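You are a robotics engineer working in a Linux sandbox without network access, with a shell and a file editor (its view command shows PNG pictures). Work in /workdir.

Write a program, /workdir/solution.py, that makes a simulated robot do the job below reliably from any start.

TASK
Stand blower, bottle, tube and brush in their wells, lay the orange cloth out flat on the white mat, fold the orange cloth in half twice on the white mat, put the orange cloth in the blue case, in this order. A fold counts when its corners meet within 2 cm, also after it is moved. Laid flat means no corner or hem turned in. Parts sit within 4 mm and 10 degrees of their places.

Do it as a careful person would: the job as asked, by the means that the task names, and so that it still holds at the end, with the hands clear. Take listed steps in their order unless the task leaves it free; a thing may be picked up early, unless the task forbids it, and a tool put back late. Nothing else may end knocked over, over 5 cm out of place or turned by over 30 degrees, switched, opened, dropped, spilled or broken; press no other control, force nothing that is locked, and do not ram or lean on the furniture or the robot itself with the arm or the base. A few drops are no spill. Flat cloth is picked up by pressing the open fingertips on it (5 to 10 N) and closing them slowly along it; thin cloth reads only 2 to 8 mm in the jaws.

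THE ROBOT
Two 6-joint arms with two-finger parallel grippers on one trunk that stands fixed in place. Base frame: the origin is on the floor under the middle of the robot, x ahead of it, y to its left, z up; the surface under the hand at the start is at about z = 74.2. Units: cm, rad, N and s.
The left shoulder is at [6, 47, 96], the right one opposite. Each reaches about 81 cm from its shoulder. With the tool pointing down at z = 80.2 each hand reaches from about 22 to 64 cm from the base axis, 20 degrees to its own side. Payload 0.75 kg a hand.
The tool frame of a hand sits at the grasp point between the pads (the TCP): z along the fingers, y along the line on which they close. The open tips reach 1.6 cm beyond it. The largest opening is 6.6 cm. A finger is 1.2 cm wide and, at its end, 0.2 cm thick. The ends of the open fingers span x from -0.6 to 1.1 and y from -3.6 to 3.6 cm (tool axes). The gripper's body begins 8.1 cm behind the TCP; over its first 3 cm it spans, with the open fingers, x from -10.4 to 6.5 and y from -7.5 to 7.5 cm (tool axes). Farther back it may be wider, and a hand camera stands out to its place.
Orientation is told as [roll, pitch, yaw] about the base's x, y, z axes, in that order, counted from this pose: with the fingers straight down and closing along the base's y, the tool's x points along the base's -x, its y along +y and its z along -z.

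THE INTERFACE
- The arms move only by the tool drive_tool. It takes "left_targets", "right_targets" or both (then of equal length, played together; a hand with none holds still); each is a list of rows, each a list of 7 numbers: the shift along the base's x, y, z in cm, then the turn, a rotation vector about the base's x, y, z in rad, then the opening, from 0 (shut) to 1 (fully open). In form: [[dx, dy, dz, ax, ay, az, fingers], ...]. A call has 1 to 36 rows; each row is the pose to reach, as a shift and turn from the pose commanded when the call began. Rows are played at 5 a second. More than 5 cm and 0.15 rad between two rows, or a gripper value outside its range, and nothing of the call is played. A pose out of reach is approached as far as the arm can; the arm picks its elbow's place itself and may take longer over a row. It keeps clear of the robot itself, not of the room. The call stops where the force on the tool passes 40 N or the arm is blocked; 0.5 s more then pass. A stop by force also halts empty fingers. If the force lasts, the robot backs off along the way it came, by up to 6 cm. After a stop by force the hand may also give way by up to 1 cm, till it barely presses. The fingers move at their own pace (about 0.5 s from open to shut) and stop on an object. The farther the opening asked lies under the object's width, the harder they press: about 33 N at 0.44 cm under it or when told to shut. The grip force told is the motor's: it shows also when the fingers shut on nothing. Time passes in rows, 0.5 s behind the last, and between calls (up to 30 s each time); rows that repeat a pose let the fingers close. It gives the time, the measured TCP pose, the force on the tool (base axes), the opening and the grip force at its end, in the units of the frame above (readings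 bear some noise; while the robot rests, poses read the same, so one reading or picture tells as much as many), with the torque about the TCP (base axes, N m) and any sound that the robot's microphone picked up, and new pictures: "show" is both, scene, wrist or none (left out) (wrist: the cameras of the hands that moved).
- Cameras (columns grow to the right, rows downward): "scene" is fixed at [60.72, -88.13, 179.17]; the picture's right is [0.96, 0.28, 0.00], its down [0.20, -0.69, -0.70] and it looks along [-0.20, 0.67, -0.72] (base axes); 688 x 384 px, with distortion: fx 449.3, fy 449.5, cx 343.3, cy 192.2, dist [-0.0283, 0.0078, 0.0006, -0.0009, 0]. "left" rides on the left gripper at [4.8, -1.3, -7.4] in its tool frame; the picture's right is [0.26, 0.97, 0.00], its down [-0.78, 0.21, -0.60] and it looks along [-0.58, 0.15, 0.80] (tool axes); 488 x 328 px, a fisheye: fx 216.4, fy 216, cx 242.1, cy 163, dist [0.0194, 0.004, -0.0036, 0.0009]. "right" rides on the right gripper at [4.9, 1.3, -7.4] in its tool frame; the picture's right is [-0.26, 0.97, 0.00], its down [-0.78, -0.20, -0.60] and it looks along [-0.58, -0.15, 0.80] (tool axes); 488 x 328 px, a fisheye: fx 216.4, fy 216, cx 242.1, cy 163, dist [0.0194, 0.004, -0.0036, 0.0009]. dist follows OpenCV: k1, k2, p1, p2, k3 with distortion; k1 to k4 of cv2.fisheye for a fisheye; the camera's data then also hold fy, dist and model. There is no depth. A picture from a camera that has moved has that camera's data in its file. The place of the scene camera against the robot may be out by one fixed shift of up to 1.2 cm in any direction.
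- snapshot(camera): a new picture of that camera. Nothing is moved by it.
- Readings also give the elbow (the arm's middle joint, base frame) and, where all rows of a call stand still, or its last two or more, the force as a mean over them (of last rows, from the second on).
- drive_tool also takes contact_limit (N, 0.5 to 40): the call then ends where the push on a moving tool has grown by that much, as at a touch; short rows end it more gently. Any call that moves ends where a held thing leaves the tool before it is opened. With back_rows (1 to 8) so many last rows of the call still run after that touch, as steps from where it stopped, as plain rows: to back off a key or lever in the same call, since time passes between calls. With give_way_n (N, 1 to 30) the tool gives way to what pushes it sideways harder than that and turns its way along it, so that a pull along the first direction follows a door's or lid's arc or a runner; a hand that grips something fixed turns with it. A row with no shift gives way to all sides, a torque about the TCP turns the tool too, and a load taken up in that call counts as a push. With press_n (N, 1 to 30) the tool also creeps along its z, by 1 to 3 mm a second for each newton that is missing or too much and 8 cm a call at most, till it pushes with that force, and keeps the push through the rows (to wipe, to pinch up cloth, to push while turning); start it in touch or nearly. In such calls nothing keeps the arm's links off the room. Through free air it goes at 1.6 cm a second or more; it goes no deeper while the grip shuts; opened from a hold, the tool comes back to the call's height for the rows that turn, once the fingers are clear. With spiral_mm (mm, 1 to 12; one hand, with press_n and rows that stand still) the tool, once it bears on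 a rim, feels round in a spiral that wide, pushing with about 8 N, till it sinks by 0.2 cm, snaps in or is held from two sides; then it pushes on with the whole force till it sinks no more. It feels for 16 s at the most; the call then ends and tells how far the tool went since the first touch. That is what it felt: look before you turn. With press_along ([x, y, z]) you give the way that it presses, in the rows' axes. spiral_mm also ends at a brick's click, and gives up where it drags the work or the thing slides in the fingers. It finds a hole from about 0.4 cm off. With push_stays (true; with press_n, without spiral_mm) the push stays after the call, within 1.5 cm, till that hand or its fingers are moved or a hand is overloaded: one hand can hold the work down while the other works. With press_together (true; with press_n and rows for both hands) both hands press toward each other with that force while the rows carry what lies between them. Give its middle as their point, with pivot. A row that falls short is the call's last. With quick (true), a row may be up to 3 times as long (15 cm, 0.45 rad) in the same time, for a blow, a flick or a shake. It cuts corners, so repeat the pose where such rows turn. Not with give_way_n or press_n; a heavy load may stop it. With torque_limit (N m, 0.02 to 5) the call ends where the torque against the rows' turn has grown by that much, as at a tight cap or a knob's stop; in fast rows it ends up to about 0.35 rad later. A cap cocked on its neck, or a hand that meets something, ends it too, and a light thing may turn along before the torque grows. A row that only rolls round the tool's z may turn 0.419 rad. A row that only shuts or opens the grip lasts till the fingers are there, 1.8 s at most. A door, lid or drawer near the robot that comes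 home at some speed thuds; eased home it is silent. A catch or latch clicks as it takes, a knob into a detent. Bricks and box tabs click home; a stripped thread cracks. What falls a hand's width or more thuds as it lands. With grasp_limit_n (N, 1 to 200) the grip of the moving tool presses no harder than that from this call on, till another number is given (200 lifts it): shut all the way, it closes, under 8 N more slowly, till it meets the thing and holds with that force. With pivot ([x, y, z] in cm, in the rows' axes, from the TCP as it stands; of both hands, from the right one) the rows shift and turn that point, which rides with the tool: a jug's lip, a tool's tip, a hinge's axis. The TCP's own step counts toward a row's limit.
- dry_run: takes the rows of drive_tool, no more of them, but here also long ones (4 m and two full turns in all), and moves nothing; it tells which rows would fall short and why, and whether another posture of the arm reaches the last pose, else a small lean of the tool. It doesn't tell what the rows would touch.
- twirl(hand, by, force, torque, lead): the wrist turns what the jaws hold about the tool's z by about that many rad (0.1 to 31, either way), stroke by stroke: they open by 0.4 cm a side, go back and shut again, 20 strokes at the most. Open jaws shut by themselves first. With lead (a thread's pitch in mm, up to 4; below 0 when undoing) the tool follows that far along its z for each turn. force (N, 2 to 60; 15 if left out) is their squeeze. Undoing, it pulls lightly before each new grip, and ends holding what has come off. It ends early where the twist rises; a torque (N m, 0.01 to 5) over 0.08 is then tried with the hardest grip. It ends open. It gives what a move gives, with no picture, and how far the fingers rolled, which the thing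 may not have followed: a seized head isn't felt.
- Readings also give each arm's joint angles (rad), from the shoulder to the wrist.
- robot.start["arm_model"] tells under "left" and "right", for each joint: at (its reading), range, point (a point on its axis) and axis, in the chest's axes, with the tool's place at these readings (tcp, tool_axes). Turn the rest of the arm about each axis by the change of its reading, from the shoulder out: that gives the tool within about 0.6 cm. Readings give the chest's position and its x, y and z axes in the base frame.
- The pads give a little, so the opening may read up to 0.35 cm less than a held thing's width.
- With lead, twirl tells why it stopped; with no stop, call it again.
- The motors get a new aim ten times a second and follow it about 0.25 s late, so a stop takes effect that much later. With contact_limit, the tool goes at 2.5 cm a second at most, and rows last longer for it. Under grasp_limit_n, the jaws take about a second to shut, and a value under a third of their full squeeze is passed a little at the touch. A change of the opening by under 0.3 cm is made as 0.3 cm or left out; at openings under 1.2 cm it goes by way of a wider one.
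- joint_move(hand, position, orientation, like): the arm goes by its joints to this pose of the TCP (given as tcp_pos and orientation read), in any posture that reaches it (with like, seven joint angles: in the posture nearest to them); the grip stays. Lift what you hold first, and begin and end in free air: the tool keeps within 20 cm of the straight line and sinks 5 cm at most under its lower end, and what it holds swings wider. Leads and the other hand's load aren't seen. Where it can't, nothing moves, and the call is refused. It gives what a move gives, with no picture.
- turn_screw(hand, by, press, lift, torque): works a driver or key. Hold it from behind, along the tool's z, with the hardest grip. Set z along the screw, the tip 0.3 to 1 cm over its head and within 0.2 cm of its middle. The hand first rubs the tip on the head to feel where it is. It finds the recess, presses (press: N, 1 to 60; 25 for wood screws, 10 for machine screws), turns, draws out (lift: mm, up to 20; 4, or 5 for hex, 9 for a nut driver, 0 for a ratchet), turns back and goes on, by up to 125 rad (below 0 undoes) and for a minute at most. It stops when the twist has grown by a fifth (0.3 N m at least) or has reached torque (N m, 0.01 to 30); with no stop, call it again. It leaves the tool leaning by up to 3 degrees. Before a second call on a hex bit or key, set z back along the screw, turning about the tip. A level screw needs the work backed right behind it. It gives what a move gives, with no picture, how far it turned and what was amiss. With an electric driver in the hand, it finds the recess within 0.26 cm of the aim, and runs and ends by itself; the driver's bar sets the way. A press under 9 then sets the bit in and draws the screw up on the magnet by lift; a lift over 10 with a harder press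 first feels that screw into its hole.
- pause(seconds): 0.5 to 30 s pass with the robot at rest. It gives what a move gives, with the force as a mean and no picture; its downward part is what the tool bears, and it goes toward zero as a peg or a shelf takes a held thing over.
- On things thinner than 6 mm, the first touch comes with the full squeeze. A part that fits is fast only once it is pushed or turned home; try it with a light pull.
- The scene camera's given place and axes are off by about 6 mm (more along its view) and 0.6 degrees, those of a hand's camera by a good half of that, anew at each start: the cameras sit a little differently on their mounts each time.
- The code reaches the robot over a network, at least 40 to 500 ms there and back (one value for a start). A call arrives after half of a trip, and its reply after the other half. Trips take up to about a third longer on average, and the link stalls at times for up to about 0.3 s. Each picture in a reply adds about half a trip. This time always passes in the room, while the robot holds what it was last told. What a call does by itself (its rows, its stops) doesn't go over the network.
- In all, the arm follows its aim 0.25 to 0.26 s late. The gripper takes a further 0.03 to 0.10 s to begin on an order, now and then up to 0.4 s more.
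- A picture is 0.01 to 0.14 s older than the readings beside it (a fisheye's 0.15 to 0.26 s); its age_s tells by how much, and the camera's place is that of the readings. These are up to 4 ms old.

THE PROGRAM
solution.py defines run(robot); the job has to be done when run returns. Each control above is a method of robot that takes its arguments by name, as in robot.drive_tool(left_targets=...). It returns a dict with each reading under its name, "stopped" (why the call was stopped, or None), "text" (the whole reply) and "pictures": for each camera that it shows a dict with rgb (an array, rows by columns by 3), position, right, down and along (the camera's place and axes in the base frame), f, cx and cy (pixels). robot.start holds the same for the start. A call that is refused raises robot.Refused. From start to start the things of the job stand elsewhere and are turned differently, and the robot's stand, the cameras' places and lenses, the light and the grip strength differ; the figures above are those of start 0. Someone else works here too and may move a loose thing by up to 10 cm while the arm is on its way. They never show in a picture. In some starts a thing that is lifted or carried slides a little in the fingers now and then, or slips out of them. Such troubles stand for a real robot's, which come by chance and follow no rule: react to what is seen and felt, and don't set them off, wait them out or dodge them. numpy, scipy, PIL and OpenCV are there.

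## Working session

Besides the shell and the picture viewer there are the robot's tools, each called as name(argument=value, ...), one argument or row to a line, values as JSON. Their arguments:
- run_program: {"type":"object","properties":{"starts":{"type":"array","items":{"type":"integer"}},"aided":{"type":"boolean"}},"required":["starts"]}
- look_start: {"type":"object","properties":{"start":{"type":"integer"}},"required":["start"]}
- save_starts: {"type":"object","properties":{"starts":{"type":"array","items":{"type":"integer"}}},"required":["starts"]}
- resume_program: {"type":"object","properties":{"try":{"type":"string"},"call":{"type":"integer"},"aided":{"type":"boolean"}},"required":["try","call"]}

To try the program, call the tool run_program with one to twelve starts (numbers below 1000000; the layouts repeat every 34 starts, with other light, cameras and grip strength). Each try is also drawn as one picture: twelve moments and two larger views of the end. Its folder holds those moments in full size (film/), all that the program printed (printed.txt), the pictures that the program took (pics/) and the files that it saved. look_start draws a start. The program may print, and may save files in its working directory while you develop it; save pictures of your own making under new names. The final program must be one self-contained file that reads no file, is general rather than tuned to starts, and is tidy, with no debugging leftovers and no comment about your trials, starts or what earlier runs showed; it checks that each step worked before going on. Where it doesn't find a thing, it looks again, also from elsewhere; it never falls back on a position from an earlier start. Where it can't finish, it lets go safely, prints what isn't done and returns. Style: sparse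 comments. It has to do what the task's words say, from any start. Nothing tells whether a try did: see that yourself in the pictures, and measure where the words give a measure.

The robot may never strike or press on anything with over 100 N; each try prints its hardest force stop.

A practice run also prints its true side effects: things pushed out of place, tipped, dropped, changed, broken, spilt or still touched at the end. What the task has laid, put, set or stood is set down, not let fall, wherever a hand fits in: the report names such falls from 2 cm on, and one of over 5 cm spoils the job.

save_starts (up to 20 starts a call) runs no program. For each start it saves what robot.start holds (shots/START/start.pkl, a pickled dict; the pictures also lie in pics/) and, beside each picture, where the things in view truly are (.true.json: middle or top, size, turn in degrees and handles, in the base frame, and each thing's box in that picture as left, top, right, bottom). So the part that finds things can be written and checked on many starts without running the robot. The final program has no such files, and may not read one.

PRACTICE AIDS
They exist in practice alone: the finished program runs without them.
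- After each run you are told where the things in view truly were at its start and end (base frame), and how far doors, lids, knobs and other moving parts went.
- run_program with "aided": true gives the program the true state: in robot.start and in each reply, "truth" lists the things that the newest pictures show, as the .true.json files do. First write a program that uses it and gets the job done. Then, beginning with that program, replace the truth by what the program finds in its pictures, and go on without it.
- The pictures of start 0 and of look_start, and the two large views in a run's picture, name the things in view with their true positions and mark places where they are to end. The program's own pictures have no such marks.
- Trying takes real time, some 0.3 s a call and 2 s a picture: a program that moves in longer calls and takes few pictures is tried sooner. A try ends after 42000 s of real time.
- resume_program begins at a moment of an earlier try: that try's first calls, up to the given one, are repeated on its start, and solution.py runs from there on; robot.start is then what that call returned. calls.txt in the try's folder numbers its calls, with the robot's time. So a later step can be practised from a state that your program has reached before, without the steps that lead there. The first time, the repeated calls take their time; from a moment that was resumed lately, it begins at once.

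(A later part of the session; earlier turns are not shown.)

```bash
cd /workdir; G='T |FAIL|down' ./show.sh 270
```

```text
== runs/270_start123
SEEN 0 VARIANT {'state': '246_start123', 'do': [['iron', 2.5, 2.0, 0.03, 5], ['crimp', 0, 2.1, 1.0, 3.6, 4, 0], ['crimp', 1, 2.1, 1.0, 3.6, 4, 0]]}
  T start  0:(8.5 7.1 0.2) 1:(7.7 7.2 0.1) 2:(8.1 6.7 0.1) 3:(7.4 5.6 1.8) max 2.5 [6.6, 6.59] R (4.1 -16.2 19.3) L (4.1 8.0 19.1)
T iron [2.5, 2.0, 0.03, 5] [14.67 14.3  15.38 14.85] [0.86 0.51 0.51 0.51]
  down [ 0.19 -0.06  1.98 74.58  7.1 ]
  T on     0:(8.7 6.9 0.6) 1:(7.8 7.1 0.4) 2:(8.3 6.6 0.1) 3:(8.0 5.4 0.3) max 1.7 [0.0, 6.59] R (-12.4 -44.0 26.7) L (7.1 5.2 0.4)
  T open   0:(8.4 6.5 0.3) 1:(7.5 6.6 0.2) 2:(8.0 6.1 0.1) 3:(7.6 4.9 0.3) max 1.8 [1.97, 6.59] R (-12.4 -44.0 26.7) L (7.5 5.5 0.5)
  T off    0:(8.4 6.6 0.2) 1:(7.5 6.7 0.1) 2:(8.0 6.2 0.1) 3:(7.4 5.1 1.5) max 2.2 [1.96, 6.59] R (-12.4 -44.0 26.7) L (7.5 6.0 5.9)
  T start  0:(8.4 6.6 0.2) 1:(7.5 6.7 0.1) 2:(8.0 6.2 0.1) 3:(7.4 5.1 1.5) max 2.2 [6.56, 6.59] R (2.6 -13.1 19.0) L (3.1 11.7 19.7)
T crimp [0, 2.1, 1.0, 3.6, 4, 0] [14.79 14.43 15.3  14.66] [0.63 0.53 0.46 0.63]
  down [ 0.01 -0.22 -0.34 74.57  7.2 ]
  T on     0:(8.5 6.6 0.2) 1:(7.6 6.6 0.1) 2:(8.1 6.1 0.1) 3:(7.7 4.7 1.4) max 2.4 [3.59, 6.59] R (-12.4 -43.8 26.5) L (7.6 4.2 0.4)
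  T shut   0:(8.8 6.2 0.4) 1:(7.8 6.3 0.1) 2:(8.3 5.9 0.1) 3:(7.9 2.8 1.8) max 3.9 [0.17, 6.59] R (-12.4 -43.8 26.5) L (8.0 3.0 0.5)
  T open   0:(8.5 6.2 0.2) 1:(7.7 6.1 0.1) 2:(8.0 5.8 0.1) 3:(7.4 2.8 1.6) max 3.8 [3.58, 6.59] R (-12.4 -43.8 26.5) L (7.6 4.0 0.4)
  T off    0:(8.5 6.4 0.2) 1:(7.6 6.3 0.1) 2:(8.1 5.9 0.1) 3:(7.6 4.1 1.8) max 2.9 [3.55, 6.59] R (-12.4 -43.8 26.5) L (7.4 4.4 6.3)
  T start  0:(8.5 6.4 0.2) 1:(7.6 6.3 0.1) 2:(8.1 5.9 0.1) 3:(7.6 4.1 1.8) max 2.9 [6.46, 6.59] R (2.4 -13.4 18.8) L (2.8 11.2 19.7)
T crimp [1, 2.1, 1.0, 3.6, 4, 0] [14.94 14.66 15.   14.59] [0.6  0.6  0.32 0.51]
  down [ 0.09 -0.18  0.57 74.55  8.4 ]
  T on     0:(8.5 6.4 0.3) 1:(7.6 6.3 0.3) 2:(8.1 5.9 0.1) 3:(7.4 4.4 1.7) max 2.7 [3.58, 6.59] R (-12.4 -44.0 26.5) L (6.5 5.1 0.4)
  T shut   0:(5.3 6.2 0.3) 1:(7.2 6.3 0.5) 2:(7.8 5.9 0.1) 3:(4.8 3.7 2.8) max 4.6 [0.12, 6.59] R (-12.4 -44.0 26.5) L (5.0 5.1 0.4)
  T open   0:(7.6 6.2 0.4) 1:(7.7 6.1 0.2) 2:(8.1 5.7 0.1) 3:(6.7 4.4 2.0) max 2.7 [3.41, 6.59] R (-12.4 -44.0 26.5) L (6.2 4.7 0.4)
  T off    0:(7.9 6.2 0.3) 1:(7.8 6.1 0.1) 2:(8.3 5.7 0.1) 3:(7.1 4.4 1.9) max 2.6 [3.7, 6.59] R (-12.4 -44.0 26.5) L (6.1 5.1 5.4)
  T end    0:(7.9 6.2 0.3) 1:(7.8 6.1 0.1) 2:(8.3 5.7 0.1) 3:(7.1 4.4 1.9) max 2.6 [6.4, 6.59] R (2.4 -13.7 18.8) L (2.8 11.2 19.6)
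T [14.94 14.71 15.15 14.68] [0.59 0.75 0.65 0.71]
```

View /workdir/v/a.png

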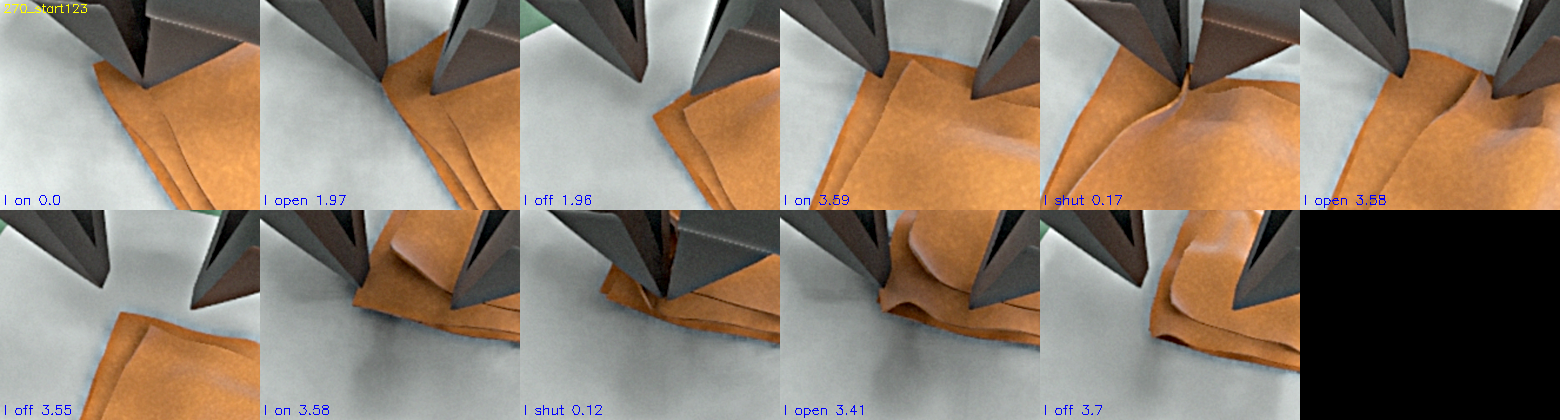

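```bash
cd /workdir && grep -n "def viewpoint" -A32 src/d_items.py; cat > t43.py <<'EOF'
from lib import *
ims=[]
for f in sorted(glob.glob('runs/267*/rise*.pkl'))[1:16:4]:
    n=load(f); o=Outline(n['views'],n['centre']); print(f,[round(n['own'][norm(n['own']-c).argmin()][2]-MAT_Z,1) for c in o.corners()])
    ims+=[v.rgb.copy() for v in n['low']]
sheet(ims,'v/a.png',4,0.9)
EOF
python3 t43.py
```

```text
45:    def viewpoint(self, arm, target, height, swing=0.0, back=0.25, dip=0.42):
46-        """A pose from which the target shows well clear of the fingers, or None."""
47-        yaw = bearing(target - arm.shoulder) + swing
48-        for back in np.arange(back, 1.6, 0.1):
49-            R = attitude(yaw, max(np.arctan(back) - dip, -0.15))
50-            pose = at_height(target - back * height * heading(yaw), TABLE_Z + height) - R @ arm.mount[0], R
51-            if arm.reaches(pose) and self.room(pose) > 1:
52-                return pose
53-        return None
54-
55-    def look_at(self, arm, target, height=27.0, swing=0.0):
56-        pose = self.viewpoint(arm, target, height, swing)
57-        if pose is None:
58-            return None
59-        self.take_turn(arm)
60-        self.rise(arm)
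61-        self.go(arm, pose, grip=1.0, step=3.5, rest=2)
62-        return self.look(arm)
63-
64-    def lookouts(self, last=None):
65-        """Pictures of the place where a thing was last, then of the whole table."""
66-        places = [] if last is None else [(last, 27, 0.5), (last, 27, -0.5)]
67-        places += [(self.mat.point(x, y), 36, swing) for x, y, swing in (
68-            (12, 34, 0), (8, 24, 0.6), (12, 44, -0.6), (-10, 40, 0), (0, 0, 0), (0, -30, 0), (15, -15, 0.5), (-12, -48, 0))]
69-        for target, height, swing in places:
70-            view = self.look_at(min(self.arms, key=lambda arm: norm(target - arm.shoulder) + 14 * arm.side), target, height, swing)
71-            if view:
72-                yield view
73-
74-    def note_heap(self, view):
75-        grid = Grid(self.mat.point(0, 30), (24, 30), 1.0)
76-        cloth = ndimage.binary_opening(likeness(grid.draw(view, view.colours(), TABLE_Z + 2))[..., ORANGE] > 0.5, np.ones((4, 4)))
77-        if cloth.sum() > 60:
runs/267_start128/rise742.pkl [np.float64(1.1), np.float64(0.9), np.float64(1.1), np.float64(0.6)]
runs/267_start134/rise468.pkl [np.float64(0.1), np.float64(1.2), np.float64(0.1), np.float64(1.2)]
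runs/267_start137/rise438.pkl [np.float64(0.1), np.float64(0.9), np.float64(2.0), np.float64(0.2)]
runs/267_start139/rise661.pkl [np.float64(0.2), np.float64(0.8), np.float64(1.0), np.float64(0.1)]
```

View /workdir/v/a.png

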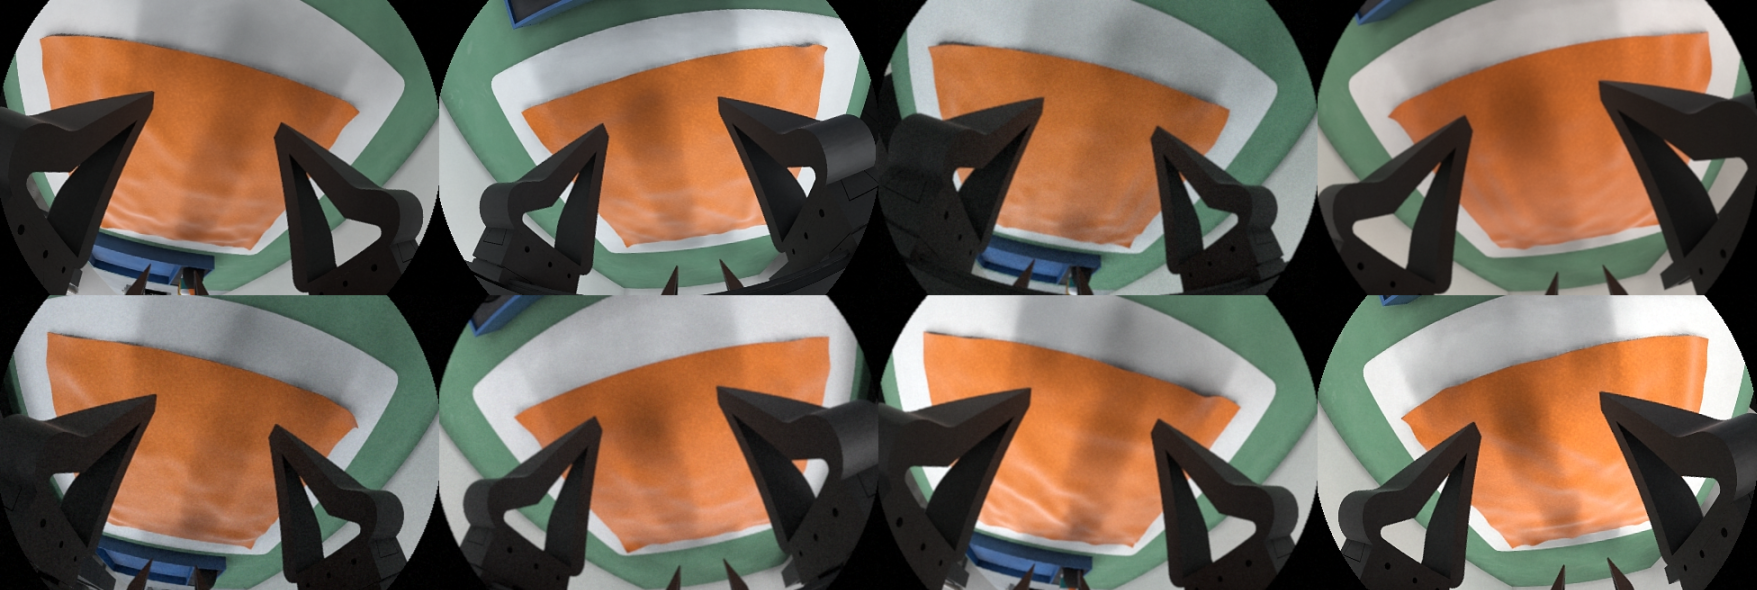

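```bash
cd /workdir && grep -n "class Grid" -A34 src/a_core.py; cat > t44.py <<'EOF'
from lib import *
import sys
from multiprocessing import Pool
def tip(v,c,o):
    d=at_height(c-v.p,0.); slope=norm(d)/(v.p[2]-MAT_Z); d=unit(d)
    g=Grid(c,7,.1); m=is_orange(g.draw(v,v.colours(),MAT_Z+.1))
    rim=at_height(g.xy[m&~ndimage.binary_erosion(m,border_value=1)],MAT_Z); r=rim-c
    if not len(r): return -1,-1
    s=np.sign((c-o.centre)); 
    lane=np.abs(cross(d,r))<1.3
    a=np.max((r@d)[lane],initial=-1)
    ax=np.argmax(np.abs(d)); u=r*s
    hem=(u[:,1-ax]<-2.5)&(u[:,ax]>-1.5)
    off=np.percentile(-o.depth(rim[hem]),30) if hem.any() else 0
    return a,a-off
def one(f):
    n=load(f); o=Outline(n['views'],n['centre']); rows=[]; C=o.corners()
    for K,c in enumerate(C):
        t=n['own'][norm(n['own']-c).argmin()]
        rows.append((int(f[14:17]),K,t[2]-MAT_Z,-o.depth(c)[0],*tip(n['low'][1 if K<2 else 0],c,o),*tip(n['low'][0 if K<2 else 1],c,o)))
    return rows
if __name__=='__main__':
    X=np.array(sum(Pool(2).map(one,sorted(glob.glob('runs/267*/rise*.pkl'))+sorted(glob.glob('runs/266*/rise*.pkl'))[2:]),[]))
    np.set_printoptions(suppress=True,precision=2,linewidth=200,threshold=10000)
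    for K in range(4):
        Y=X[X[:,1]==K]; Y=Y[np.argsort(Y[:,2])]
        print(K,np.corrcoef(Y[:,2:].T)[0])
        for j in (2,3,4,5,6,7): print(' '.join('%4d'%round(x*10 if j==2 else x*100) for x in Y[:,j]))
EOF
python3 t44.py
```

```text
208:class Grid:
209-    """A top view of a level plane; rows run along x and columns along y."""
210-
211-    def __init__(self, centre, half, step):
212-        half = np.broadcast_to(half, 2)
213-        self.step = step
214-        self.origin = np.asarray(centre[:2], float) - half
215-        self.shape = tuple(int(round(2 * h / step)) + 1 for h in half)
216-        self.xy = self.origin + step * np.stack(np.indices(self.shape), -1)
217-
218-    def draw(self, view, image, z):
219-        return sample(image, view.project(at_height(self.xy, z)))
220-
221-    def cell(self, xy):
222-        return (np.asarray(xy)[..., :2] - self.origin) / self.step
223-
224-
225-# ---------------------------------------------------------------- the mat as a landmark
226-
227-class Mat:
228-    def __init__(self, centre, yaw):
229-        self.centre, self.yaw = at_height(centre, MAT_Z), yaw
230-        self.R = rot(UP * yaw)
231-        along = np.arange(-17, 17.1)
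232-        sides = [heading(yaw + k * np.pi / 2) for k in range(4)]
233-        self.edge = np.vstack([self.centre + MAT_HALF * n + np.outer(along, np.cross(n, UP)) for n in sides])
234-        self.tangent = np.repeat([np.cross(n, UP) for n in sides], len(along), 0)
235-
236-    def point(self, x, y, z=0.0):
237-        return self.centre + self.R @ np.array([x, y, z], float)
238-
239-    def local(self, points):
240-        return (at_height(points, MAT_Z) - self.centre) @ self.R[:, :2]
241-
242-    def ground(self, points):
0 [1.   0.49 0.18 0.26  nan 0.08]
   1    1    1    1    1    1    1    1    1    1    2    2    2    3    3    3    3    3    4    5    6    8   11   12   14
  48   46   51   33   40   56   23   30   11   26   33   46   20   22   35   53   43   57   25   17   40   42   41   68   75
  27 -100   75 -100 -100   16    6 -100   68   18  -53 -100 -100   30   51 -100 -100 -100 -100   54 -100   36   -6 -100  101
  61 -100   84 -131  -45    5   33    0  133   52  -63  -68  -38  121   57 -100 -100  -44 -100   55   48   23   91   -2   81
-100 -100 -100 -100 -100 -100 -100 -100 -100 -100 -100 -100 -100 -100 -100 -100 -100 -100 -100 -100 -100 -100 -100 -100 -100
-114  -91 -103 -131 -148 -162  -81  -70  -91  -81  -56 -116 -105  -86 -127  -78  -80  -65  -82 -120 -104  -91 -121  -96  -82
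1 [1.   0.1  0.31 0.25 0.89 0.67]
   1    1    1    1    1    1    2    3    4    5    5    6    7    7    8    9    9   10   10   12   12   13   17   17   18
  48   36   70   48   47   43   49   30   60   36   24   39   22   47   41   11   20   82   56   50   48   44   49   64   45
  63   63  104   98  113   57   38   94   48   57   57   80   55   50   66   94   88  131  187  114  111   97   82   85   87
 124   95  129   84  142   78   56  141   73   56   81   54  101   77   83   74  130  119  184  146  114  110  115  109  117
 -47  -54  171   -3   35   57   16   41  -27   59   72   77  143   78  107  142  208   83  138  179  208  245  355  357  368
 -55 -183   60   -5   18   18    0    4  -58   72   85   55  149  100  126  110  187   34   76  157  115  104  128  109  129
2 [1.   0.59 0.77 0.76 0.93 0.93]
   1    1    1    1    1    1    1    2    4    4    5    8    9   10   10   10   11   11   12   12   14   16   17   20   20
  43   48   48   16   28   46   33   20   23   44   12   46   55   32   33   93   32   47   80   24   46   45   61  119   78
  38   57   43   40   74   93   73   78   68   50   58   76   87   73  105   53   87  104   83   98  103  144  118   97  169
  56   73   63   64   80   78   52  100   75   49   56   78  117   95  134   63  115  135   97  125   82  151  128  120  145
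 -34   -8   21   93   -4   17  108   66   94   18   89  113  139  194  174  127  196  178  159  183  267  389  308  310  388
 -86  -63   -6   49  -52   -6   73   24  -14   -4   48   74  122  106  135   24  178  166  136  217  224  245  266  298  357
3 [ 1.    0.44  0.48  0.57 -0.11 -0.24]
   1    1    1    1    1    1    1    1    1    1    1    1    1    1    1    1    1    2    3    3    5    6   10   12   13
  18   25   31   14   31   51   43   34   14   60   19   19   35   60   13   47   18   26   31   19   11   39   31   47   87
  24   41   34   38   18   26   75   23   29  -11   21   33   39   27   25  -28   32 -100  -17   26   37   36   56   77  100
  35   45   18   46   24   27   43   29   31   23   30   37   27   25   28   60   29  -53   52   34   49   44   59   53  108
-100 -100 -100 -100 -100  -35 -100 -100 -100 -100 -100 -100 -100 -100 -100 -100 -100 -100 -100 -100 -100 -100 -100 -100 -100
-109 -104 -106 -142  -86 -105 -136 -104  -94  -92 -104  -85 -128 -126 -105 -230 -131 -116 -111 -105  -98 -124 -108 -108 -199
numpy/lib/_function_base_impl.py:3065: RuntimeWarning: invalid value encountered in divide
  c /= stddev[:, None]
numpy/lib/_function_base_impl.py:3066: RuntimeWarning: invalid value encountered in divide
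  c /= stddev[None, :]
```

```bash
cd /workdir && cat > p1.py <<'EOF'
from ed import *
cut('f_cloth','    def corner_rises(self','    def was_held','''    def rises_from(self, sights):
        """How high corners stand. Each hand looks low across the cloth from its spot, so a raised tip shows beyond its place."""
        poses = {arm: self.viewpoint(arm, spot, 14, bearing(corner - spot) - bearing(spot - arm.shoulder), 0.22, 0.2)
                 for arm, (spot, corner) in sights.items()}
        if None in poses.values():
            return np.zeros(len(sights))
        self.move({arm: [pose] for arm, pose in poses.items()}, dict.fromkeys(poses, 1.0), step=3, rest=2)
        rises = []
        for arm, (_, corner) in sights.items():
            view, grid = self.look(arm), Grid(corner, 6, 0.1)
            cloth = grid.xy[is_orange(grid.draw(view, view.colours(), MAT_Z + 0.1))] - corner[:2]
            ray = corner - view.p
            way = unit(ray[:2])
            rises.append(np.max(cloth[np.abs(cross(way, cloth)) < 1.3] @ way, initial=0) * -ray[2] / norm(ray[:2]))
            rise_note(self, view, corner, rises[-1])  #D
        return np.array(rises)

    def has_curls(self, outline):
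        """Whether a corner of the flat cloth stands up or is turned in."""
        corners = outline.corners()
        for right, left in ((1, 2), (0, 3)):
            self.rises[[right, left]] = self.rises_from({self.left: (corners[2:].mean(0), corners[right]),
                                                         self.right: (corners[:2].mean(0), corners[left])})
        self.move({arm: [arm.raised(arm.pose, 8)] for arm in self.arms}, step=3)
        return self.rises.max() > CURL or -outline.depth(corners).min() > BLUNT

    def handiest(self, arm, grips):
        grips = [grip for grip in grips if self.can_take(arm, grip) and self.turns_freely(arm, grip, [])]
        if not grips:
            raise OutOfReach("the cloth is out of reach")
        return {arm: min(grips[:2], key=lambda grip: abs(self.twist(arm, grip.point, grip.closing)) + 9 * norm(grip.point - grips[0].point))}

    def iron(self, arm, outline, corner):
        """One finger holds the cloth down while the other strokes this corner's tip out."""
        outward, length = unit(corner - outline.centre), np.clip(0.2 - 2 * outline.depth(corner)[0], 2.2, 5)
        grips = self.handiest(arm, [Grip(corner - (length + 0.3) * outward, bearing(sense * outward), 0.01, slope=0.04 * sense) for sense in (1, -1)])
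        self.hover(grips)
        self.touch_down(grips, 5, 0.4)
        self.bear_down({arm: [(share * length / 2 * outward, share * length / FULL_OPEN) for share in np.r_[np.linspace(0.2, 1, 5), 1, 1]]},
                       5, grasp_limit_n=200)
        self.lift_off(grips)
        tell(self, "ironed"); near(self, "ironed", arm)  #D

    def uncurl(self, outline):
        """Irons the corners that need it. One that stands springs up again unless a pinch has bent it the other way."""
        corners = outline.corners()
        self.strokes[5] += 1
        for index, (corner, rise) in enumerate(zip(corners, self.rises)):
            arm, hems = self.arms[index < 2], np.roll(unit(corners[[index ^ 1, 3 - index]] - corner), int(self.strokes[5]), 0)
            log("  uncurl", index, rise, -outline.depth(corner)[0])  #D
            with contextlib.suppress(OutOfReach):
                if rise > 1.6 * CURL or -outline.depth(corner)[0] > BLUNT:
                    self.iron(arm, outline, corner)
                if rise > CURL:
                    grips = self.handiest(arm, [Grip(corner + 2 * way + inward, bearing(sense * way), 3.6, 1.8 * way)
                                                for way, inward in (hems, hems[::-1]) for sense in (1, -1)])
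                    self.hover(grips)
                    self.pinch(grips, thickness=-1)
                    near(self, "crimped", arm)  #D
                    self.unpinch(grips)
                    tell(self, "crimped"); near(self, "after", arm); log("  way", grips[arm].drift)  #D

''')
sub('f_cloth','np.zeros(5)','np.zeros(6)',2)
sub('f_cloth','''        self.strokes = np.zeros(6)

    def corner_grips''','''        self.strokes = np.zeros(6)  # since then, how often each side was smoothed, the cloth squared up, and its corners uncurled
        self.rises = np.zeros(4)

    def corner_grips''')
sub('f_cloth','''RAISING = (8, 0), (20, 0.3), (28, 0.65), (33, 1)
''','''RAISING = (8, 0), (20, 0.3), (28, 0.65), (33, 1)
# how high a corner of the flat cloth may seem to stand, and how far it may fall short
CURL, BLUNT = 0.55, 0.75
''')
cut('f_cloth','    def turn_round','    def spread_once','')
sub('f_cloth','return self.mat.point(np.clip(45 - self.mat.centre[0], -2.5, 2.5), 0)','return self.mat.point(*np.clip((43.5, 3) - self.mat.centre[:2], (-2.5, -2), (2.5, 0)))')
cut('f_cloth','        dents = outline.dents()[0]\n        short =','    def smooth','''        dents = outline.dents()[0]
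        short = (28.4, 28.9, 28.4, 29.5) - outline.sides() + max(815 - outline.area, 0) / 40 - (0.6, 0.8, 0.6, 1.0) * self.strokes[:4]
        need = (short > 0) | (np.maximum(dents, np.roll(dents, -1)) > 1.7) & (self.strokes[:4] == 0)
        return next((side for side in (0, 2, 1, 3) if need[side] and self.strokes[side] < 2), None)

''')
sub('f_cloth','(1, 2.5, 4, 6, 8)), key=sum))','(1, 2.5, 4, 6)), key=sum) if inset < 5 or outline.sides()[side] < 27.6)')
sub('g_fold','''        middles = (near_left + far_left) / 2, (near_right + far_right) / 2
''','''        middles = 0.51 * near_left + 0.49 * far_left, 0.51 * near_right + 0.49 * far_right
''')
sub('g_fold','''        if "bend" in V: bend(self, grips, first, span, way, across)  #D
''','')
sub('g_fold','''        tell(self, "FOLDED")  #D
        self.misses = 0
''','''        tell(self, "FOLDED")  #D
        self.creased, self.misses = False, 0

    def gapes(self, outline):
        """Whether the uppermost of the quarter's four loose corners stands too far above the others."""
        corner = outline.corners()[2]
        self.take_turn(self.right)
        rise = self.rises_from({self.right: (corner + 25 * unit(outline.centre - corner), corner)})[0]
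        self.go(self.right, self.right.raised(self.right.pose, 8), step=3)
        return rise > 0.8 + 0.3 * self.creased + 0.1 * self.refolds

    def iron_stack(self, outline):
        self.creased = True
        with contextlib.suppress(OutOfReach):
            self.iron(self.left, outline, outline.corners()[2])

    def unfold(self, outline):
        self.refolds += 1
        self.spread_once(outline)
''')
sub('g_fold','''        self.creased = False

''','''        self.creased = False
        self.refolds = 0

''')
cut('h_job','            return (self.slide if','        if folds == 1','''            if norm(self.off_place(outline)) > 1.2:
                return self.slide, 2
            if self.gapes(outline):
                return (self.unfold, 0) if self.creased else (self.iron_stack, 2)
            return self.stow, 2
''')
cut('h_job','            if on_mat and outline.is_folded(0):','            if dent > 1.5','''            if on_mat and outline.area > 795 and self.strokes[5] < 3 - (dent > 1.2) and self.has_curls(outline):
                return self.uncurl, 0
            if on_mat and outline.is_folded(0):
                return self.first_fold, 1
''')
sub('h_job','''            if folds: close_note(self, outline, folds)  #D
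''','')
cut('dev.py','def rise_note','def close_note','''def rise_note(c,view,corner,rise):
    t=cc(c) if truth(c,'cloth') else None; z=[] if t is None else (t-corner)[norm(t-corner)<5]
    log('RISE',c.mat.local(corner),float(rise),'true',*z); RISES.append(dict(view=view,corner=corner,own=z)); dump(RISES,'rises')
RISES=[]
''')
sub('dev.py','c.strokes=np.zeros(5)','c.strokes=np.zeros(6); c.rises=np.zeros(4); c.refolds=0')
EOF
python3 p1.py && grep -n "def cross" -A4 src/a_core.py; cat flat.py; cat > rest.py <<'EOF'
def run(robot):
    global ROUNDS
    V.update(popq()); log('SEEN 0 VARIANT',V); e=Exp(robot,'/workdir/runs/%s/packed'%V['state']); ROUNDS=V.get('rounds',12)
    def body(c):
        c.cloth_at=c.mat.centre; c.creased=V.get('creased',False)
        c.pack_cloth(); c.park(*c.arms); log('DONE',c.reading['t'],c.ncalls)
    record(e.c,robot,body)
EOF
./build.sh rest.py; echo '[{"state":"246_start123","rounds":12}]' > queue.json
```

```text
68:def cross(a, b):
69-    return a[..., 0] * b[..., 1] - a[..., 1] * b[..., 0]
70-
71-
72-def wrap(angle, period=2 * np.pi):
def run(robot):
    V.update(popq()); log('SEEN 0 VARIANT',V); e=Exp(robot,'/workdir/runs/%s/packed'%V['state'])
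    def body(c):
        c.cloth_at=c.mat.centre; c.wary=False
        for k in V['do']:
            o=c.see_cloth(); log('   shape',o.sides(),*o.dents(),'CALL',c.ncalls); tell(c,'true')
            if isinstance(k,int): V['side']=k; k='smooth'
            f=c.next_step(o,0)[0] if k=='auto' else getattr(c,k); log('STEP',f.__name__)
            if k=='auto' and f==c.first_fold: return
            try: f(o)
            except Lost as x: log('LOST',x); c.drop_safely()
        o=c.see_cloth(); log('   shape',o.sides(),*o.dents(),'CALL',c.ncalls); tell(c,'true')
    record(e.c,robot,body)
```

resume_program(
  try="246_start123",
  call=433,
  aided=true,
)

```text
start 123: the program ran to its end; ended at 1069 s after 184 calls; force stops 0; side effects: none; picture: runs/271_start123/film.png
truly, at the start (base frame, cm): black air blower middle [61.5, 33.7, 79.4], turned 133.0 degrees; white spray bottle middle [49.8, 50.3, 79.1], turned 11.0 degrees; yellow swab tube middle [67.4, 51.4, 78.2], turned -104.0 degrees; red keyboard brush middle [46.3, 30.7, 78.6], turned -72.0 degrees; orange cloth middle [31.7, 43.4, 76.2], its own corners [[27.8, 40.1, 74.1], [35.9, 35.2, 74.1], [26.0, 38.7, 76.8], [36.1, 55.6, 74.1]], 20% lying open; white mat top [43.5, 6.0, 74.2], turned -90.0 degrees; blue case top [37.0, -27.5, 74.4], turned -90.0 degrees; blue case middle [40.2, -27.5, 75.5], turned -90.0 degrees
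truly, at the end (base frame, cm): black air blower middle [51.7, -19.4, 79.8], turned 48.0 degrees; white spray bottle middle [51.5, -25.8, 79.5], turned -66.0 degrees; yellow swab tube middle [51.5, -31.2, 78.6], turned -160.0 degrees; red keyboard brush middle [51.5, -36.2, 79.0], turned -92.0 degrees; orange cloth middle [38.3, 8.4, 74.8], its own corners [[28.3, -6.7, 74.3], [34.7, 21.1, 74.4], [28.8, 19.8, 74.3], [50.0, 8.1, 75.0]], 50% lying open; white mat top [43.5, 6.0, 74.2], turned -90.0 degrees; blue case top [37.0, -27.5, 74.4], turned -90.0 degrees; blue case middle [40.2, -27.5, 75.5], turned -90.0 degrees
FAILED Trouble('the cloth does not come right')
```

```bash
cd /workdir; G='STEP|RISE|uncurl|ironed|crimped|way|shape|FOLDED|HALF|LOST|STOP|NEAR' ./show.sh 271
```

```text
== runs/271_start123
   shape 0 [28.87 28.74 28.83 29.33] [0.23 1.02 0.48 0.2 ] 0.81 CALL [3]
STEP square_up
   shape 0 [29.22 28.46 29.43 29.66] [0.43 0.9  0.62 0.11] 0.72 CALL [14]
STEP smooth
   shape 0 [28.32 28.94 29.25 29.39] [0.41 1.39 0.48 0.11] 1.0 CALL [27]
STEP smooth
   shape 0 [29.35 28.52 29.05 29.24] [0.29 1.05 0.54 0.08] 0.76 CALL [41]
STEP smooth
   shape 0 [29.67 28.05 29.38 29.86] [0.42 0.78 0.56 0.24] 0.56 CALL [53]
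STEP smooth
   shape 0 [29.   28.82 29.36 29.68] [0.31 1.05 0.55 0.26] 0.8 CALL [65]
RISE [ 15.05 -16.95] 1.17 true [-0.45  0.05  1.4 ]
RISE [15.67 11.16] 1.23 true [-0.57 -0.26  1.6 ]
RISE [-14.43 -17.66] 0.0 true [0.03 0.16 0.1 ]
RISE [-13.76  11.87] 0.0 true [-0.04  0.03  0.1 ]
STEP uncurl
  uncurl 0 0.0 0.33
  uncurl 1 1.17 0.62
  uncurl 2 1.23 0.59
  ironed   0:(-14.4 -17.5 0.1) 1:(-13.8 11.9 0.1) 2:(15.2 11.2 1.3) 3:(14.6 -16.9 1.4) max 41.2 [2.22, 6.6] R (-12.5 -44.1 26.7) L (14.4 9.9 5.4)
  crimped  0:(-14.5 -17.4 0.1) 1:(-12.6 12.3 0.1) 2:(15.9 10.8 0.6) 3:(14.6 -16.9 1.4) max 41.5 [3.58, 6.6] R (-12.5 -44.1 26.7) L (14.4 9.1 6.0)
  way [-0.04 -1.8   0.  ]
  uncurl 3 0.0 0.24
   shape 0 [29.22 28.1  28.7  29.71] [0.35 1.11 0.05 0.27] 0.87 CALL [97]
RISE [ 15.04 -16.98] 1.14 true [-0.44  0.08  1.4 ]
RISE [15.84 10.82] 0.35 true [ 0.06 -0.02  0.6 ]
RISE [-14.41 -17.43] 0.0 true [-0.09  0.03  0.1 ]
RISE [-12.61  12.21] 0.0 true [0.01 0.09 0.1 ]
STEP uncurl
  uncurl 0 0.0 0.19
  uncurl 1 1.14 0.65
  uncurl 2 0.35 0.16
  uncurl 3 0.0 0.22
   shape 0 [29.11 27.99 28.75 29.61] [0.38 0.86 0.06 0.26] 0.7 CALL [107]
RISE [ 15.03 -17.02] 1.14 true [-0.43  0.12  1.4 ]
RISE [15.8  10.79] 0.33 true [0.1  0.01 0.6 ]
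RISE [-14.46 -17.46] 0.0 true [-0.04  0.06  0.1 ]
RISE [-12.67  12.14] 0.0 true [0.07 0.16 0.1 ]
STEP uncurl
  uncurl 0 0.0 0.25
  uncurl 1 1.14 0.59
  uncurl 2 0.33 0.17
  uncurl 3 0.0 0.21
   shape 0 [29.06 27.96 28.62 29.62] [0.37 0.81 0.09 0.28] 0.7 CALL [117]
STEP first_fold
   shape 1 [29.44 15.18 29.53 13.94] [0.55 0.38 0.94 0.44] 0.4 CALL [133]
STEP crease
  HALF     0:(-17.0 3.7 1.1) 1:(12.5 1.5 0.1) 2:(11.1 5.6 0.1) 3:(-17.9 3.3 0.1) max 30.5 [6.6, 4.0] R (7.6 -9.2 4.9) L (-12.4 32.0 26.5)
   shape 1 [29.43 15.57 29.64 13.94] [0.44 0.66 0.94 0.36] 0.76 CALL [157]
STEP slide
   shape 1 [29.83 15.36 29.95 13.96] [0.62 0.31 1.38 0.17] 0.89 CALL [168]
STEP spread_once
```

View /workdir/v/a.png

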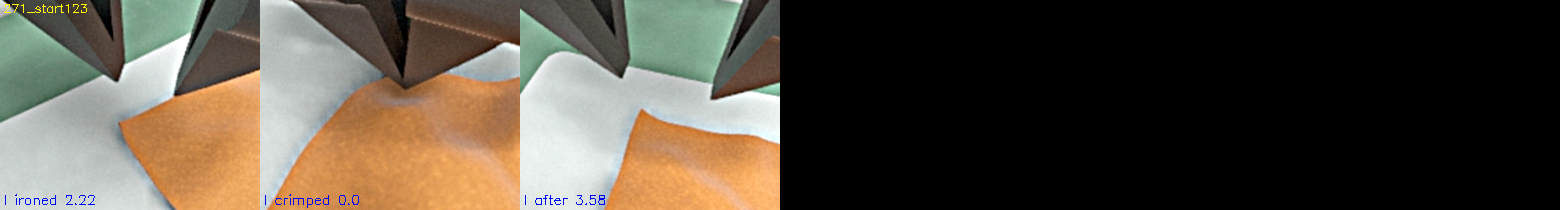

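```bash
cd /workdir && grep -n "def hand_gap" -B12 -A14 src/*.py | cut -d- -f3- | cut -c1-200; grep -n "def obstacles" -A10 src/d_items.py; grep -n "def level_hand" -A16 src/a_core.py; grep -n "def hand(" -A22 src/a_core.py; cat > t45.py <<'EOF'
from lib import *
c=restore(Job,None,'runs/246_start123/packed')
np.set_printoptions(suppress=True,precision=1,linewidth=200)
print(c.obstacles()[:12]-np.r_[c.mat.centre,0])
R=c.right
for cx,cy in ((15,-17),(15,-15),(12.5,-15),(12.5,-13)):
  p=c.mat.point(cx,cy)
  for name,pt,cl,w in (('y',(-1,2),np.pi/2,3.6),('y-',(-1,2),-np.pi/2,3.6),('x',(-2,1),0,3.6),('x-',(-2,1),np.pi,3.6),('i',(-1.8,1.8),-np.pi/4,.01),('i-',(-1.8,1.8),3*np.pi/4,.01)):
    g=Grip(p+(*pt,0),cl,w); ok=c.can_take(R,g); P=g.pose
    print(cx,cy,name,ok,c.turns_freely(R,g,[]),P and (round(np.arccos(-P[1][2,2]),2),R.reaches(P,R.raised(P,5)),round(hand_gap(P,w,c.obstacles()),1),round(balls_gap(hand_balls(P),c.obstacles()),1)))
EOF
python3 t45.py
```

```text
# ---------------------------------------------------------------- handling the items

PAD = np.array([0.26, 0.0, 0.6])
HAND_CORNERS = np.array([*itertools.product((-10.4, 6.5), (-7.5, 7.5), (-8.1, -12, -16, -20)), (7.5, 0, -6.5)])


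class Lost(Trouble):
    """A thing is no longer where it was seen or held."""


src/d_items.py:13:def hand_gap(pose, opening, balls):
    """How near the hand comes to balls given as rows of (x, y, z, radius)."""
    x, y, z = ((balls[:, :3] - pose[0]) @ pose[1]).T
    back, out = TIP[2] - z, np.abs(y) - opening / 2
    finger = np.max([np.abs(x - 0.26) - 0.5 - 0.3 * np.clip(back, 0, 6), -out, 0.9 * (out - 0.3 - 0.45 * np.maximum(back, 0)), -back], 0)
    body = np.max([x - 6.5, -10.4 - x, np.abs(y) - 7.5, z + 8.1], 0)
    camera = norm(np.c_[x - 5.2, y / 1.5, z + 8.5]) - 3
    return np.min(np.min([finger, body, camera], 0) - balls[:, 3], initial=9.0)


class ItemHands(Cell):
    """Finds the items, brings them over to the right hand by way of the mat and stands them in their wells."""

    def __init__(self, robot):
        super().__init__(robot)
143:    def obstacles(self, but=None):
144-        return np.vstack([self.heap] + [item.spheres() for item in self.items if item is not but and item.foot is not None])
145-
146-    @staticmethod
147-    def opening_for(item):
148-        return min(FULL_OPEN, item.width + 2.2)
149-
150-    @staticmethod
151-    def grasp_pose(item, foot, yaw, tilt):
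152-        R = attitude(yaw, tilt)
153-        return foot + item.hold * UP - R @ PAD, R
422:    def level_hand(self, tip, closing, lean=np.zeros(3)):
423-        """As hand, but with both fingertips at one height; None where no such pose reaches."""
424-        across = heading(closing + np.pi / 2)
425-        outward = across * np.sign(across @ (tip - self.shoulder))
426-        pose, reach = self.leaning(tip, closing, np.outer(np.arange(lean @ outward, 0.76, 0.02), outward))
427-        return pose if reach < EASY_REACH + 0.8 else None
428-
429-    def on_lower_finger(self, point, yaw, pitch, opening, roll=0.0):
430-        """A pose tilted towards the bearing yaw, with one finger over the other and the lower one's tip at this point."""
431-        R = attitude(yaw, pitch, self.side * (roll - np.pi / 2))
432-        return point - R @ (TIP - [0, self.side * opening / 2, 0]), R
433-
434-    def on_rear_finger(self, point, closing, lean, opening, way):
435-        """As hand, for the tip of the finger that is the hindmost along this way."""
436-        tip = point + opening / 2 * way
437-        for _ in range(3):
438-            R = self.hand(tip, closing, lean)[1]
414:    def hand(self, tip, closing, lean=np.zeros(3)):
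415-        """A pose with the fingertips at tip and tool y along the bearing closing, leaning out as far as the reach needs."""
416-        outward = heading(bearing(tip - self.shoulder))
417-        return self.leaning(tip, closing, lean + np.outer(np.linspace(0, 1.3, 200), outward))[0]
418-
419-    def radial_hand(self, tip):
420-        return self.hand(tip, bearing(tip - self.shoulder) + np.pi / 2)
421-
422-    def level_hand(self, tip, closing, lean=np.zeros(3)):
423-        """As hand, but with both fingertips at one height; None where no such pose reaches."""
424-        across = heading(closing + np.pi / 2)
425-        outward = across * np.sign(across @ (tip - self.shoulder))
426-        pose, reach = self.leaning(tip, closing, np.outer(np.arange(lean @ outward, 0.76, 0.02), outward))
427-        return pose if reach < EASY_REACH + 0.8 else None
428-
429-    def on_lower_finger(self, point, yaw, pitch, opening, roll=0.0):
430-        """A pose tilted towards the bearing yaw, with one finger over the other and the lower one's tip at this point."""
431-        R = attitude(yaw, pitch, self.side * (roll - np.pi / 2))
432-        return point - R @ (TIP - [0, self.side * opening / 2, 0]), R
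433-
434-    def on_rear_finger(self, point, closing, lean, opening, way):
435-        """As hand, for the tip of the finger that is the hindmost along this way."""
436-        tip = point + opening / 2 * way
[[  8.  -25.6   1.    2.1]
 [  8.  -25.6   2.    2.2]
 [  8.  -25.6   3.    2.2]
 [  8.  -25.6   3.9   2.2]
 [  8.  -25.6   4.9   2. ]
 [  8.  -25.6   5.9   1.6]
 [  8.  -25.6   6.9   0.9]
 [  8.  -25.6   7.9   0.5]
 [  8.  -25.6   8.9   0.4]
 [  8.  -25.6   9.9   0.3]
 [  8.  -25.6  10.9   0.2]
 [  8.  -31.8   1.    1.8]]
15 -17 y True True (np.float64(0.46), True, np.float64(1.1), np.float64(3.0))
15 -17 y- True True (np.float64(0.46), True, np.float64(1.1), np.float64(2.9))
15 -17 x False True (np.float64(0.66), True, np.float64(-4.2), np.float64(-0.8))
15 -17 x- False True (np.float64(0.66), True, np.float64(-3.0), np.float64(-0.4))
15 -17 i False False (np.float64(0.3), True, np.float64(-3.5), np.float64(0.9))
15 -17 i- False True (np.float64(0.3), True, np.float64(0.1), np.float64(2.0))
15 -15 y True True (np.float64(0.6), True, np.float64(2.9), np.float64(4.6))
15 -15 y- True True (np.float64(0.6), True, np.float64(2.9), np.float64(4.5))
15 -15 x False True (np.float64(0.74), True, np.float64(-4.2), np.float64(0.2))
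15 -15 x- False True (np.float64(0.74), True, np.float64(-3.3), np.float64(0.6))
15 -15 i False False (np.float64(0.38), True, np.float64(-2.7), np.float64(1.6))
15 -15 i- True True (np.float64(0.38), True, np.float64(0.9), np.float64(3.1))
12.5 -15 y True True (np.float64(0.42), True, np.float64(2.9), np.float64(5.0))
12.5 -15 y- True True (np.float64(0.42), True, np.float64(2.9), np.float64(5.1))
12.5 -15 x False True (np.float64(0.42), True, np.float64(-4.7), np.float64(-0.6))
12.5 -15 x- False True (np.float64(0.42), True, np.float64(-1.0), np.float64(0.6))
12.5 -15 i False False (np.float64(0.26), False, np.float64(-1.2), np.float64(3.9))
12.5 -15 i- True True (np.float64(0.26), True, np.float64(0.8), np.float64(4.4))
12.5 -13 y True True (np.float64(0.56), True, np.float64(4.9), np.float64(6.8))
12.5 -13 y- True True (np.float64(0.56), True, np.float64(4.9), np.float64(6.8))
12.5 -13 x False True (np.float64(0.58), True, np.float64(-5.2), np.float64(-1.7))
12.5 -13 x- False True (np.float64(0.58), True, np.float64(-1.0), np.float64(0.7))
12.5 -13 i False False (np.float64(0.34), False, np.float64(-1.0), np.float64(4.7))
12.5 -13 i- True True (np.float64(0.34), True, np.float64(1.3), np.float64(5.6))
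```

```bash
cd /workdir && grep -A12 "STEP first_fold" runs/271*/log.txt | cut -c1-220; ls runs/271*/ | head -40; cat t42.py; cat > t46.py <<'EOF'
from lib import *
import sys
ims=[]
for f in sys.argv[1:]:
    n=load(f); o=Outline(n['views'],n['centre'])
    for v in n['views'][:2]:
        g=Grid(o.centre,19,.08); im=np.nan_to_num(g.draw(v,v.rgb.astype(np.float32),MAT_Z+.1)).clip(0,255)
        im=(im+2.5*(cv2.GaussianBlur(im,(0,0),1.5)-cv2.GaussianBlur(im,(0,0),14))).clip(0,255).astype(np.uint8)
        for q in n['own'] if n['own'] is not None else []: cv2.circle(im,tuple(int(x) for x in g.cell(q)[::-1]),3,(0,0,255),-1)
        ims.append(im[::-1,::-1].copy())
sheet(ims,'v/a.png',4,0.9)
EOF
python3 t46.py runs/271*/note08.pkl runs/271*/note09.pkl
```

```text
STEP first_fold
  down [-0.03 -0.09  0.26 74.26  9.4 ] [ 0.04  0.09 -0.03 74.39  8.4 ]
  closing None [(0.22, 16.0), (0.25, 14.7)]
  pinched mid [44.42  3.24] 0:(-14.4 -14.2 0.1) 1:(-10.6 15.2 0.1) 2:(13.6 13.6 1.1) 3:(11.5 -14.6 1.6) pairs [29.74 24.28 28.18 25.95 39.47 37.13] [(0.22, 15.4), (0.25, 15.9)] top 75.8
  hung     0:(-17.5 21.5 4.7) 1:(11.7 21.5 6.1) 2:(11.3 18.3 2.9) 3:(-16.8 18.7 4.0) max 29.2 [0.22, 0.25] R (-15.3 19.5 17.1) L (9.0 19.4 17.6) top 92.8 [51.7, -19.4]
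  laid     0:(-17.7 4.1 1.1) 1:(11.9 2.5 0.2) 2:(10.9 5.9 0.1) 3:(-18.1 3.4 0.1) max 30.0 [0.22, 0.25] R (-15.4 -8.4 1.3) L (8.9 -8.2 1.2) top 77.0 [51.7, -19.4]
SEEN 9 971.0 area 429 True (0.52, 76.5) 0:0.80 1:0.11 2:0.00*1 3:0.49*2 4:0.57*3
   shape 1 [29.44 15.18 29.53 13.94] [0.55 0.38 0.94 0.44] 0.4 CALL [133]
   true mid [40.27  9.46] 0:(-14.3 0.5 1.0) 1:(15.3 -2.3 0.1) 2:(14.0 1.8 0.1) 3:(-15.1 -0.1 0.1) pairs [29.75  4.3  29.16  1.35 28.34 30.48] [] top 76.5
STEP crease
  down [ 0.11  0.07 -0.1  74.44 13.4 ]
  down [ 0.19  0.17 -0.29 74.35 13.9 ]
  down [ 0.37  0.48 -0.64 74.45 10.9 ]
calls.txt
film
film.png
log.txt
note00.pkl
note01.pkl
note02.pkl
note03.pkl
note04.pkl
note05.pkl
note06.pkl
note07.pkl
note08.pkl
note09.pkl
note10.pkl
note11.pkl
pics
printed.txt
rises.pkl
sheet.png
shots.pkl
solution.py
from lib import *
import sys
from PIL import Image
ims=[]; last=None
for f in sorted(glob.glob('runs/267*/close*.pkl'),key=lambda f:(f[:17],int(f[23:-4]))):
    n=load(f); k=(f[:17],int(f[23:-4]))
    if n['inside'] or not n['low'] or (last and last[0]==k[0] and k[1]-last[1]<30): continue
    last=k; own=n['own']; g=Grid(own.mean(0)-(1,1,0),4.5,9/195); row=[]
    for j,v in enumerate((n['low']*2)[:2]):
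        im=np.nan_to_num(g.draw(v,v.colours(),MAT_Z+.4)).clip(0,255)[::-1,::-1][:195,:195].astype(np.float32)
        im=cv2.addWeighted(cv2.GaussianBlur(im,(0,0),1),2.5,cv2.GaussianBlur(im,(0,0),6),-1.5,0).clip(0,255).astype(np.uint8)
        for p in own:
            q=v.p+(p-v.p)*(v.p[2]-MAT_Z-.4)/(v.p[2]-p[2])
            if j: cv2.circle(im,tuple(int(x) for x in (195-g.cell(q))[::-1]),2,(0,0,255),-1)
        row.append(im)
    im=np.hstack(row); cv2.putText(im,f'{f[14:17]} {norm(own[:,None]-own).max():.1f}',(3,15),0,.5,(0,0,255),1); ims.append(im)
ims+=[ims[0]*0]*(-len(ims)%4)
Image.fromarray(np.vstack([np.hstack(ims[i:i+4]) for i in range(0,len(ims),4)])).save('v/a.png')
```

View /workdir/v/a.png

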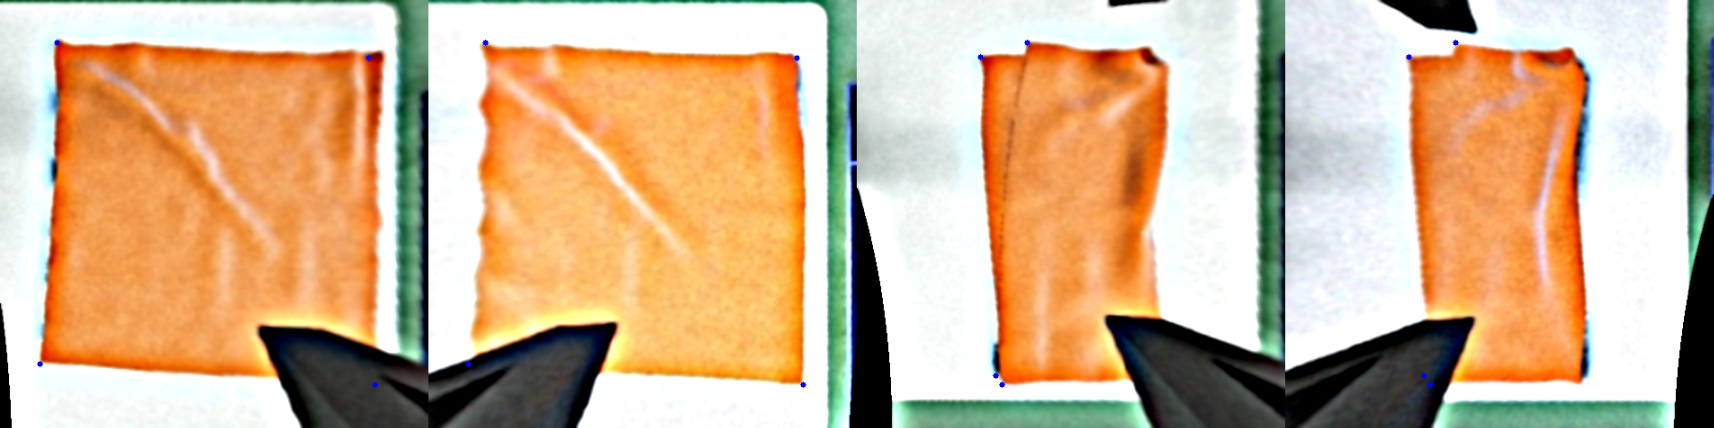

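```bash
cd /workdir && cat > w2.py <<'EOF'
import sys,glob,re,numpy as np
np.set_printoptions(suppress=True,precision=1)
P=lambda s:np.array([[float(x) for x in m.split()] for m in re.findall(r'\d:\(([^)]*)\)',s)])
A=lambda s:[np.array(m.split(),float) for m in re.findall(r'\[([^]]*)\]',s)]
for d in sorted(sum([glob.glob(f'runs/{a}*') for a in sys.argv[1:]],[])):
    L=[l for l in open(d+'/log.txt').read().split('\n') if not l.startswith(('RISE','NEAR'))]
    for j,l in enumerate(L):
        if not l.startswith('STEP first_fold') or 'true mid' not in L[j-1]: continue
        S=[i for i in range(j+1,len(L)) if L[i].startswith('STEP')]
        i=next((i for i in S if L[i].split()[1] not in ('crease','slide','turn')),None)
        if i is None or 'shape 1' not in L[i-2]: continue
        h=P(L[i-1]); o=np.lexsort((h[:,2],h[:,0]>0)); f=P(L[j-1]); o=np.lexsort((-f[:,0],f[:,1]>0))
        hung=P(next(m for m in L[j:] if 'hung' in m)); pin=re.findall(r'\((\d\.\d+),',next(m for m in L[j:] if 'closing' in m))
        s0,s1=A(L[j-2])[0],A(L[i-2])[0]
        print(d[5:8],d[-3:],'flat R/L',s0[[0,2]],'hung dz',hung[o[[0,2]],2]-hung[o[[1,3]],2],pin,'half w n/f',s1[[3,1]],'n',h[o[1]]-h[o[0]],'f',h[o[3]]-h[o[2]],'dent',A(L[i-2])[1][[3,2]],L[i][5:9])
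EOF
python3 w2.py 24 25 26 27
```

```text
Traceback (most recent call last):
  File "/workdir/w2.py", line 13, in <module>
    hung=P(next(m for m in L[j:] if 'hung' in m)); pin=re.findall(r'\((\d\.\d+),',next(m for m in L[j:] if 'closing' in m))
           ~~~~^^^^^^^^^^^^^^^^^^^^^^^^^^^^^^^^^
StopIteration
```

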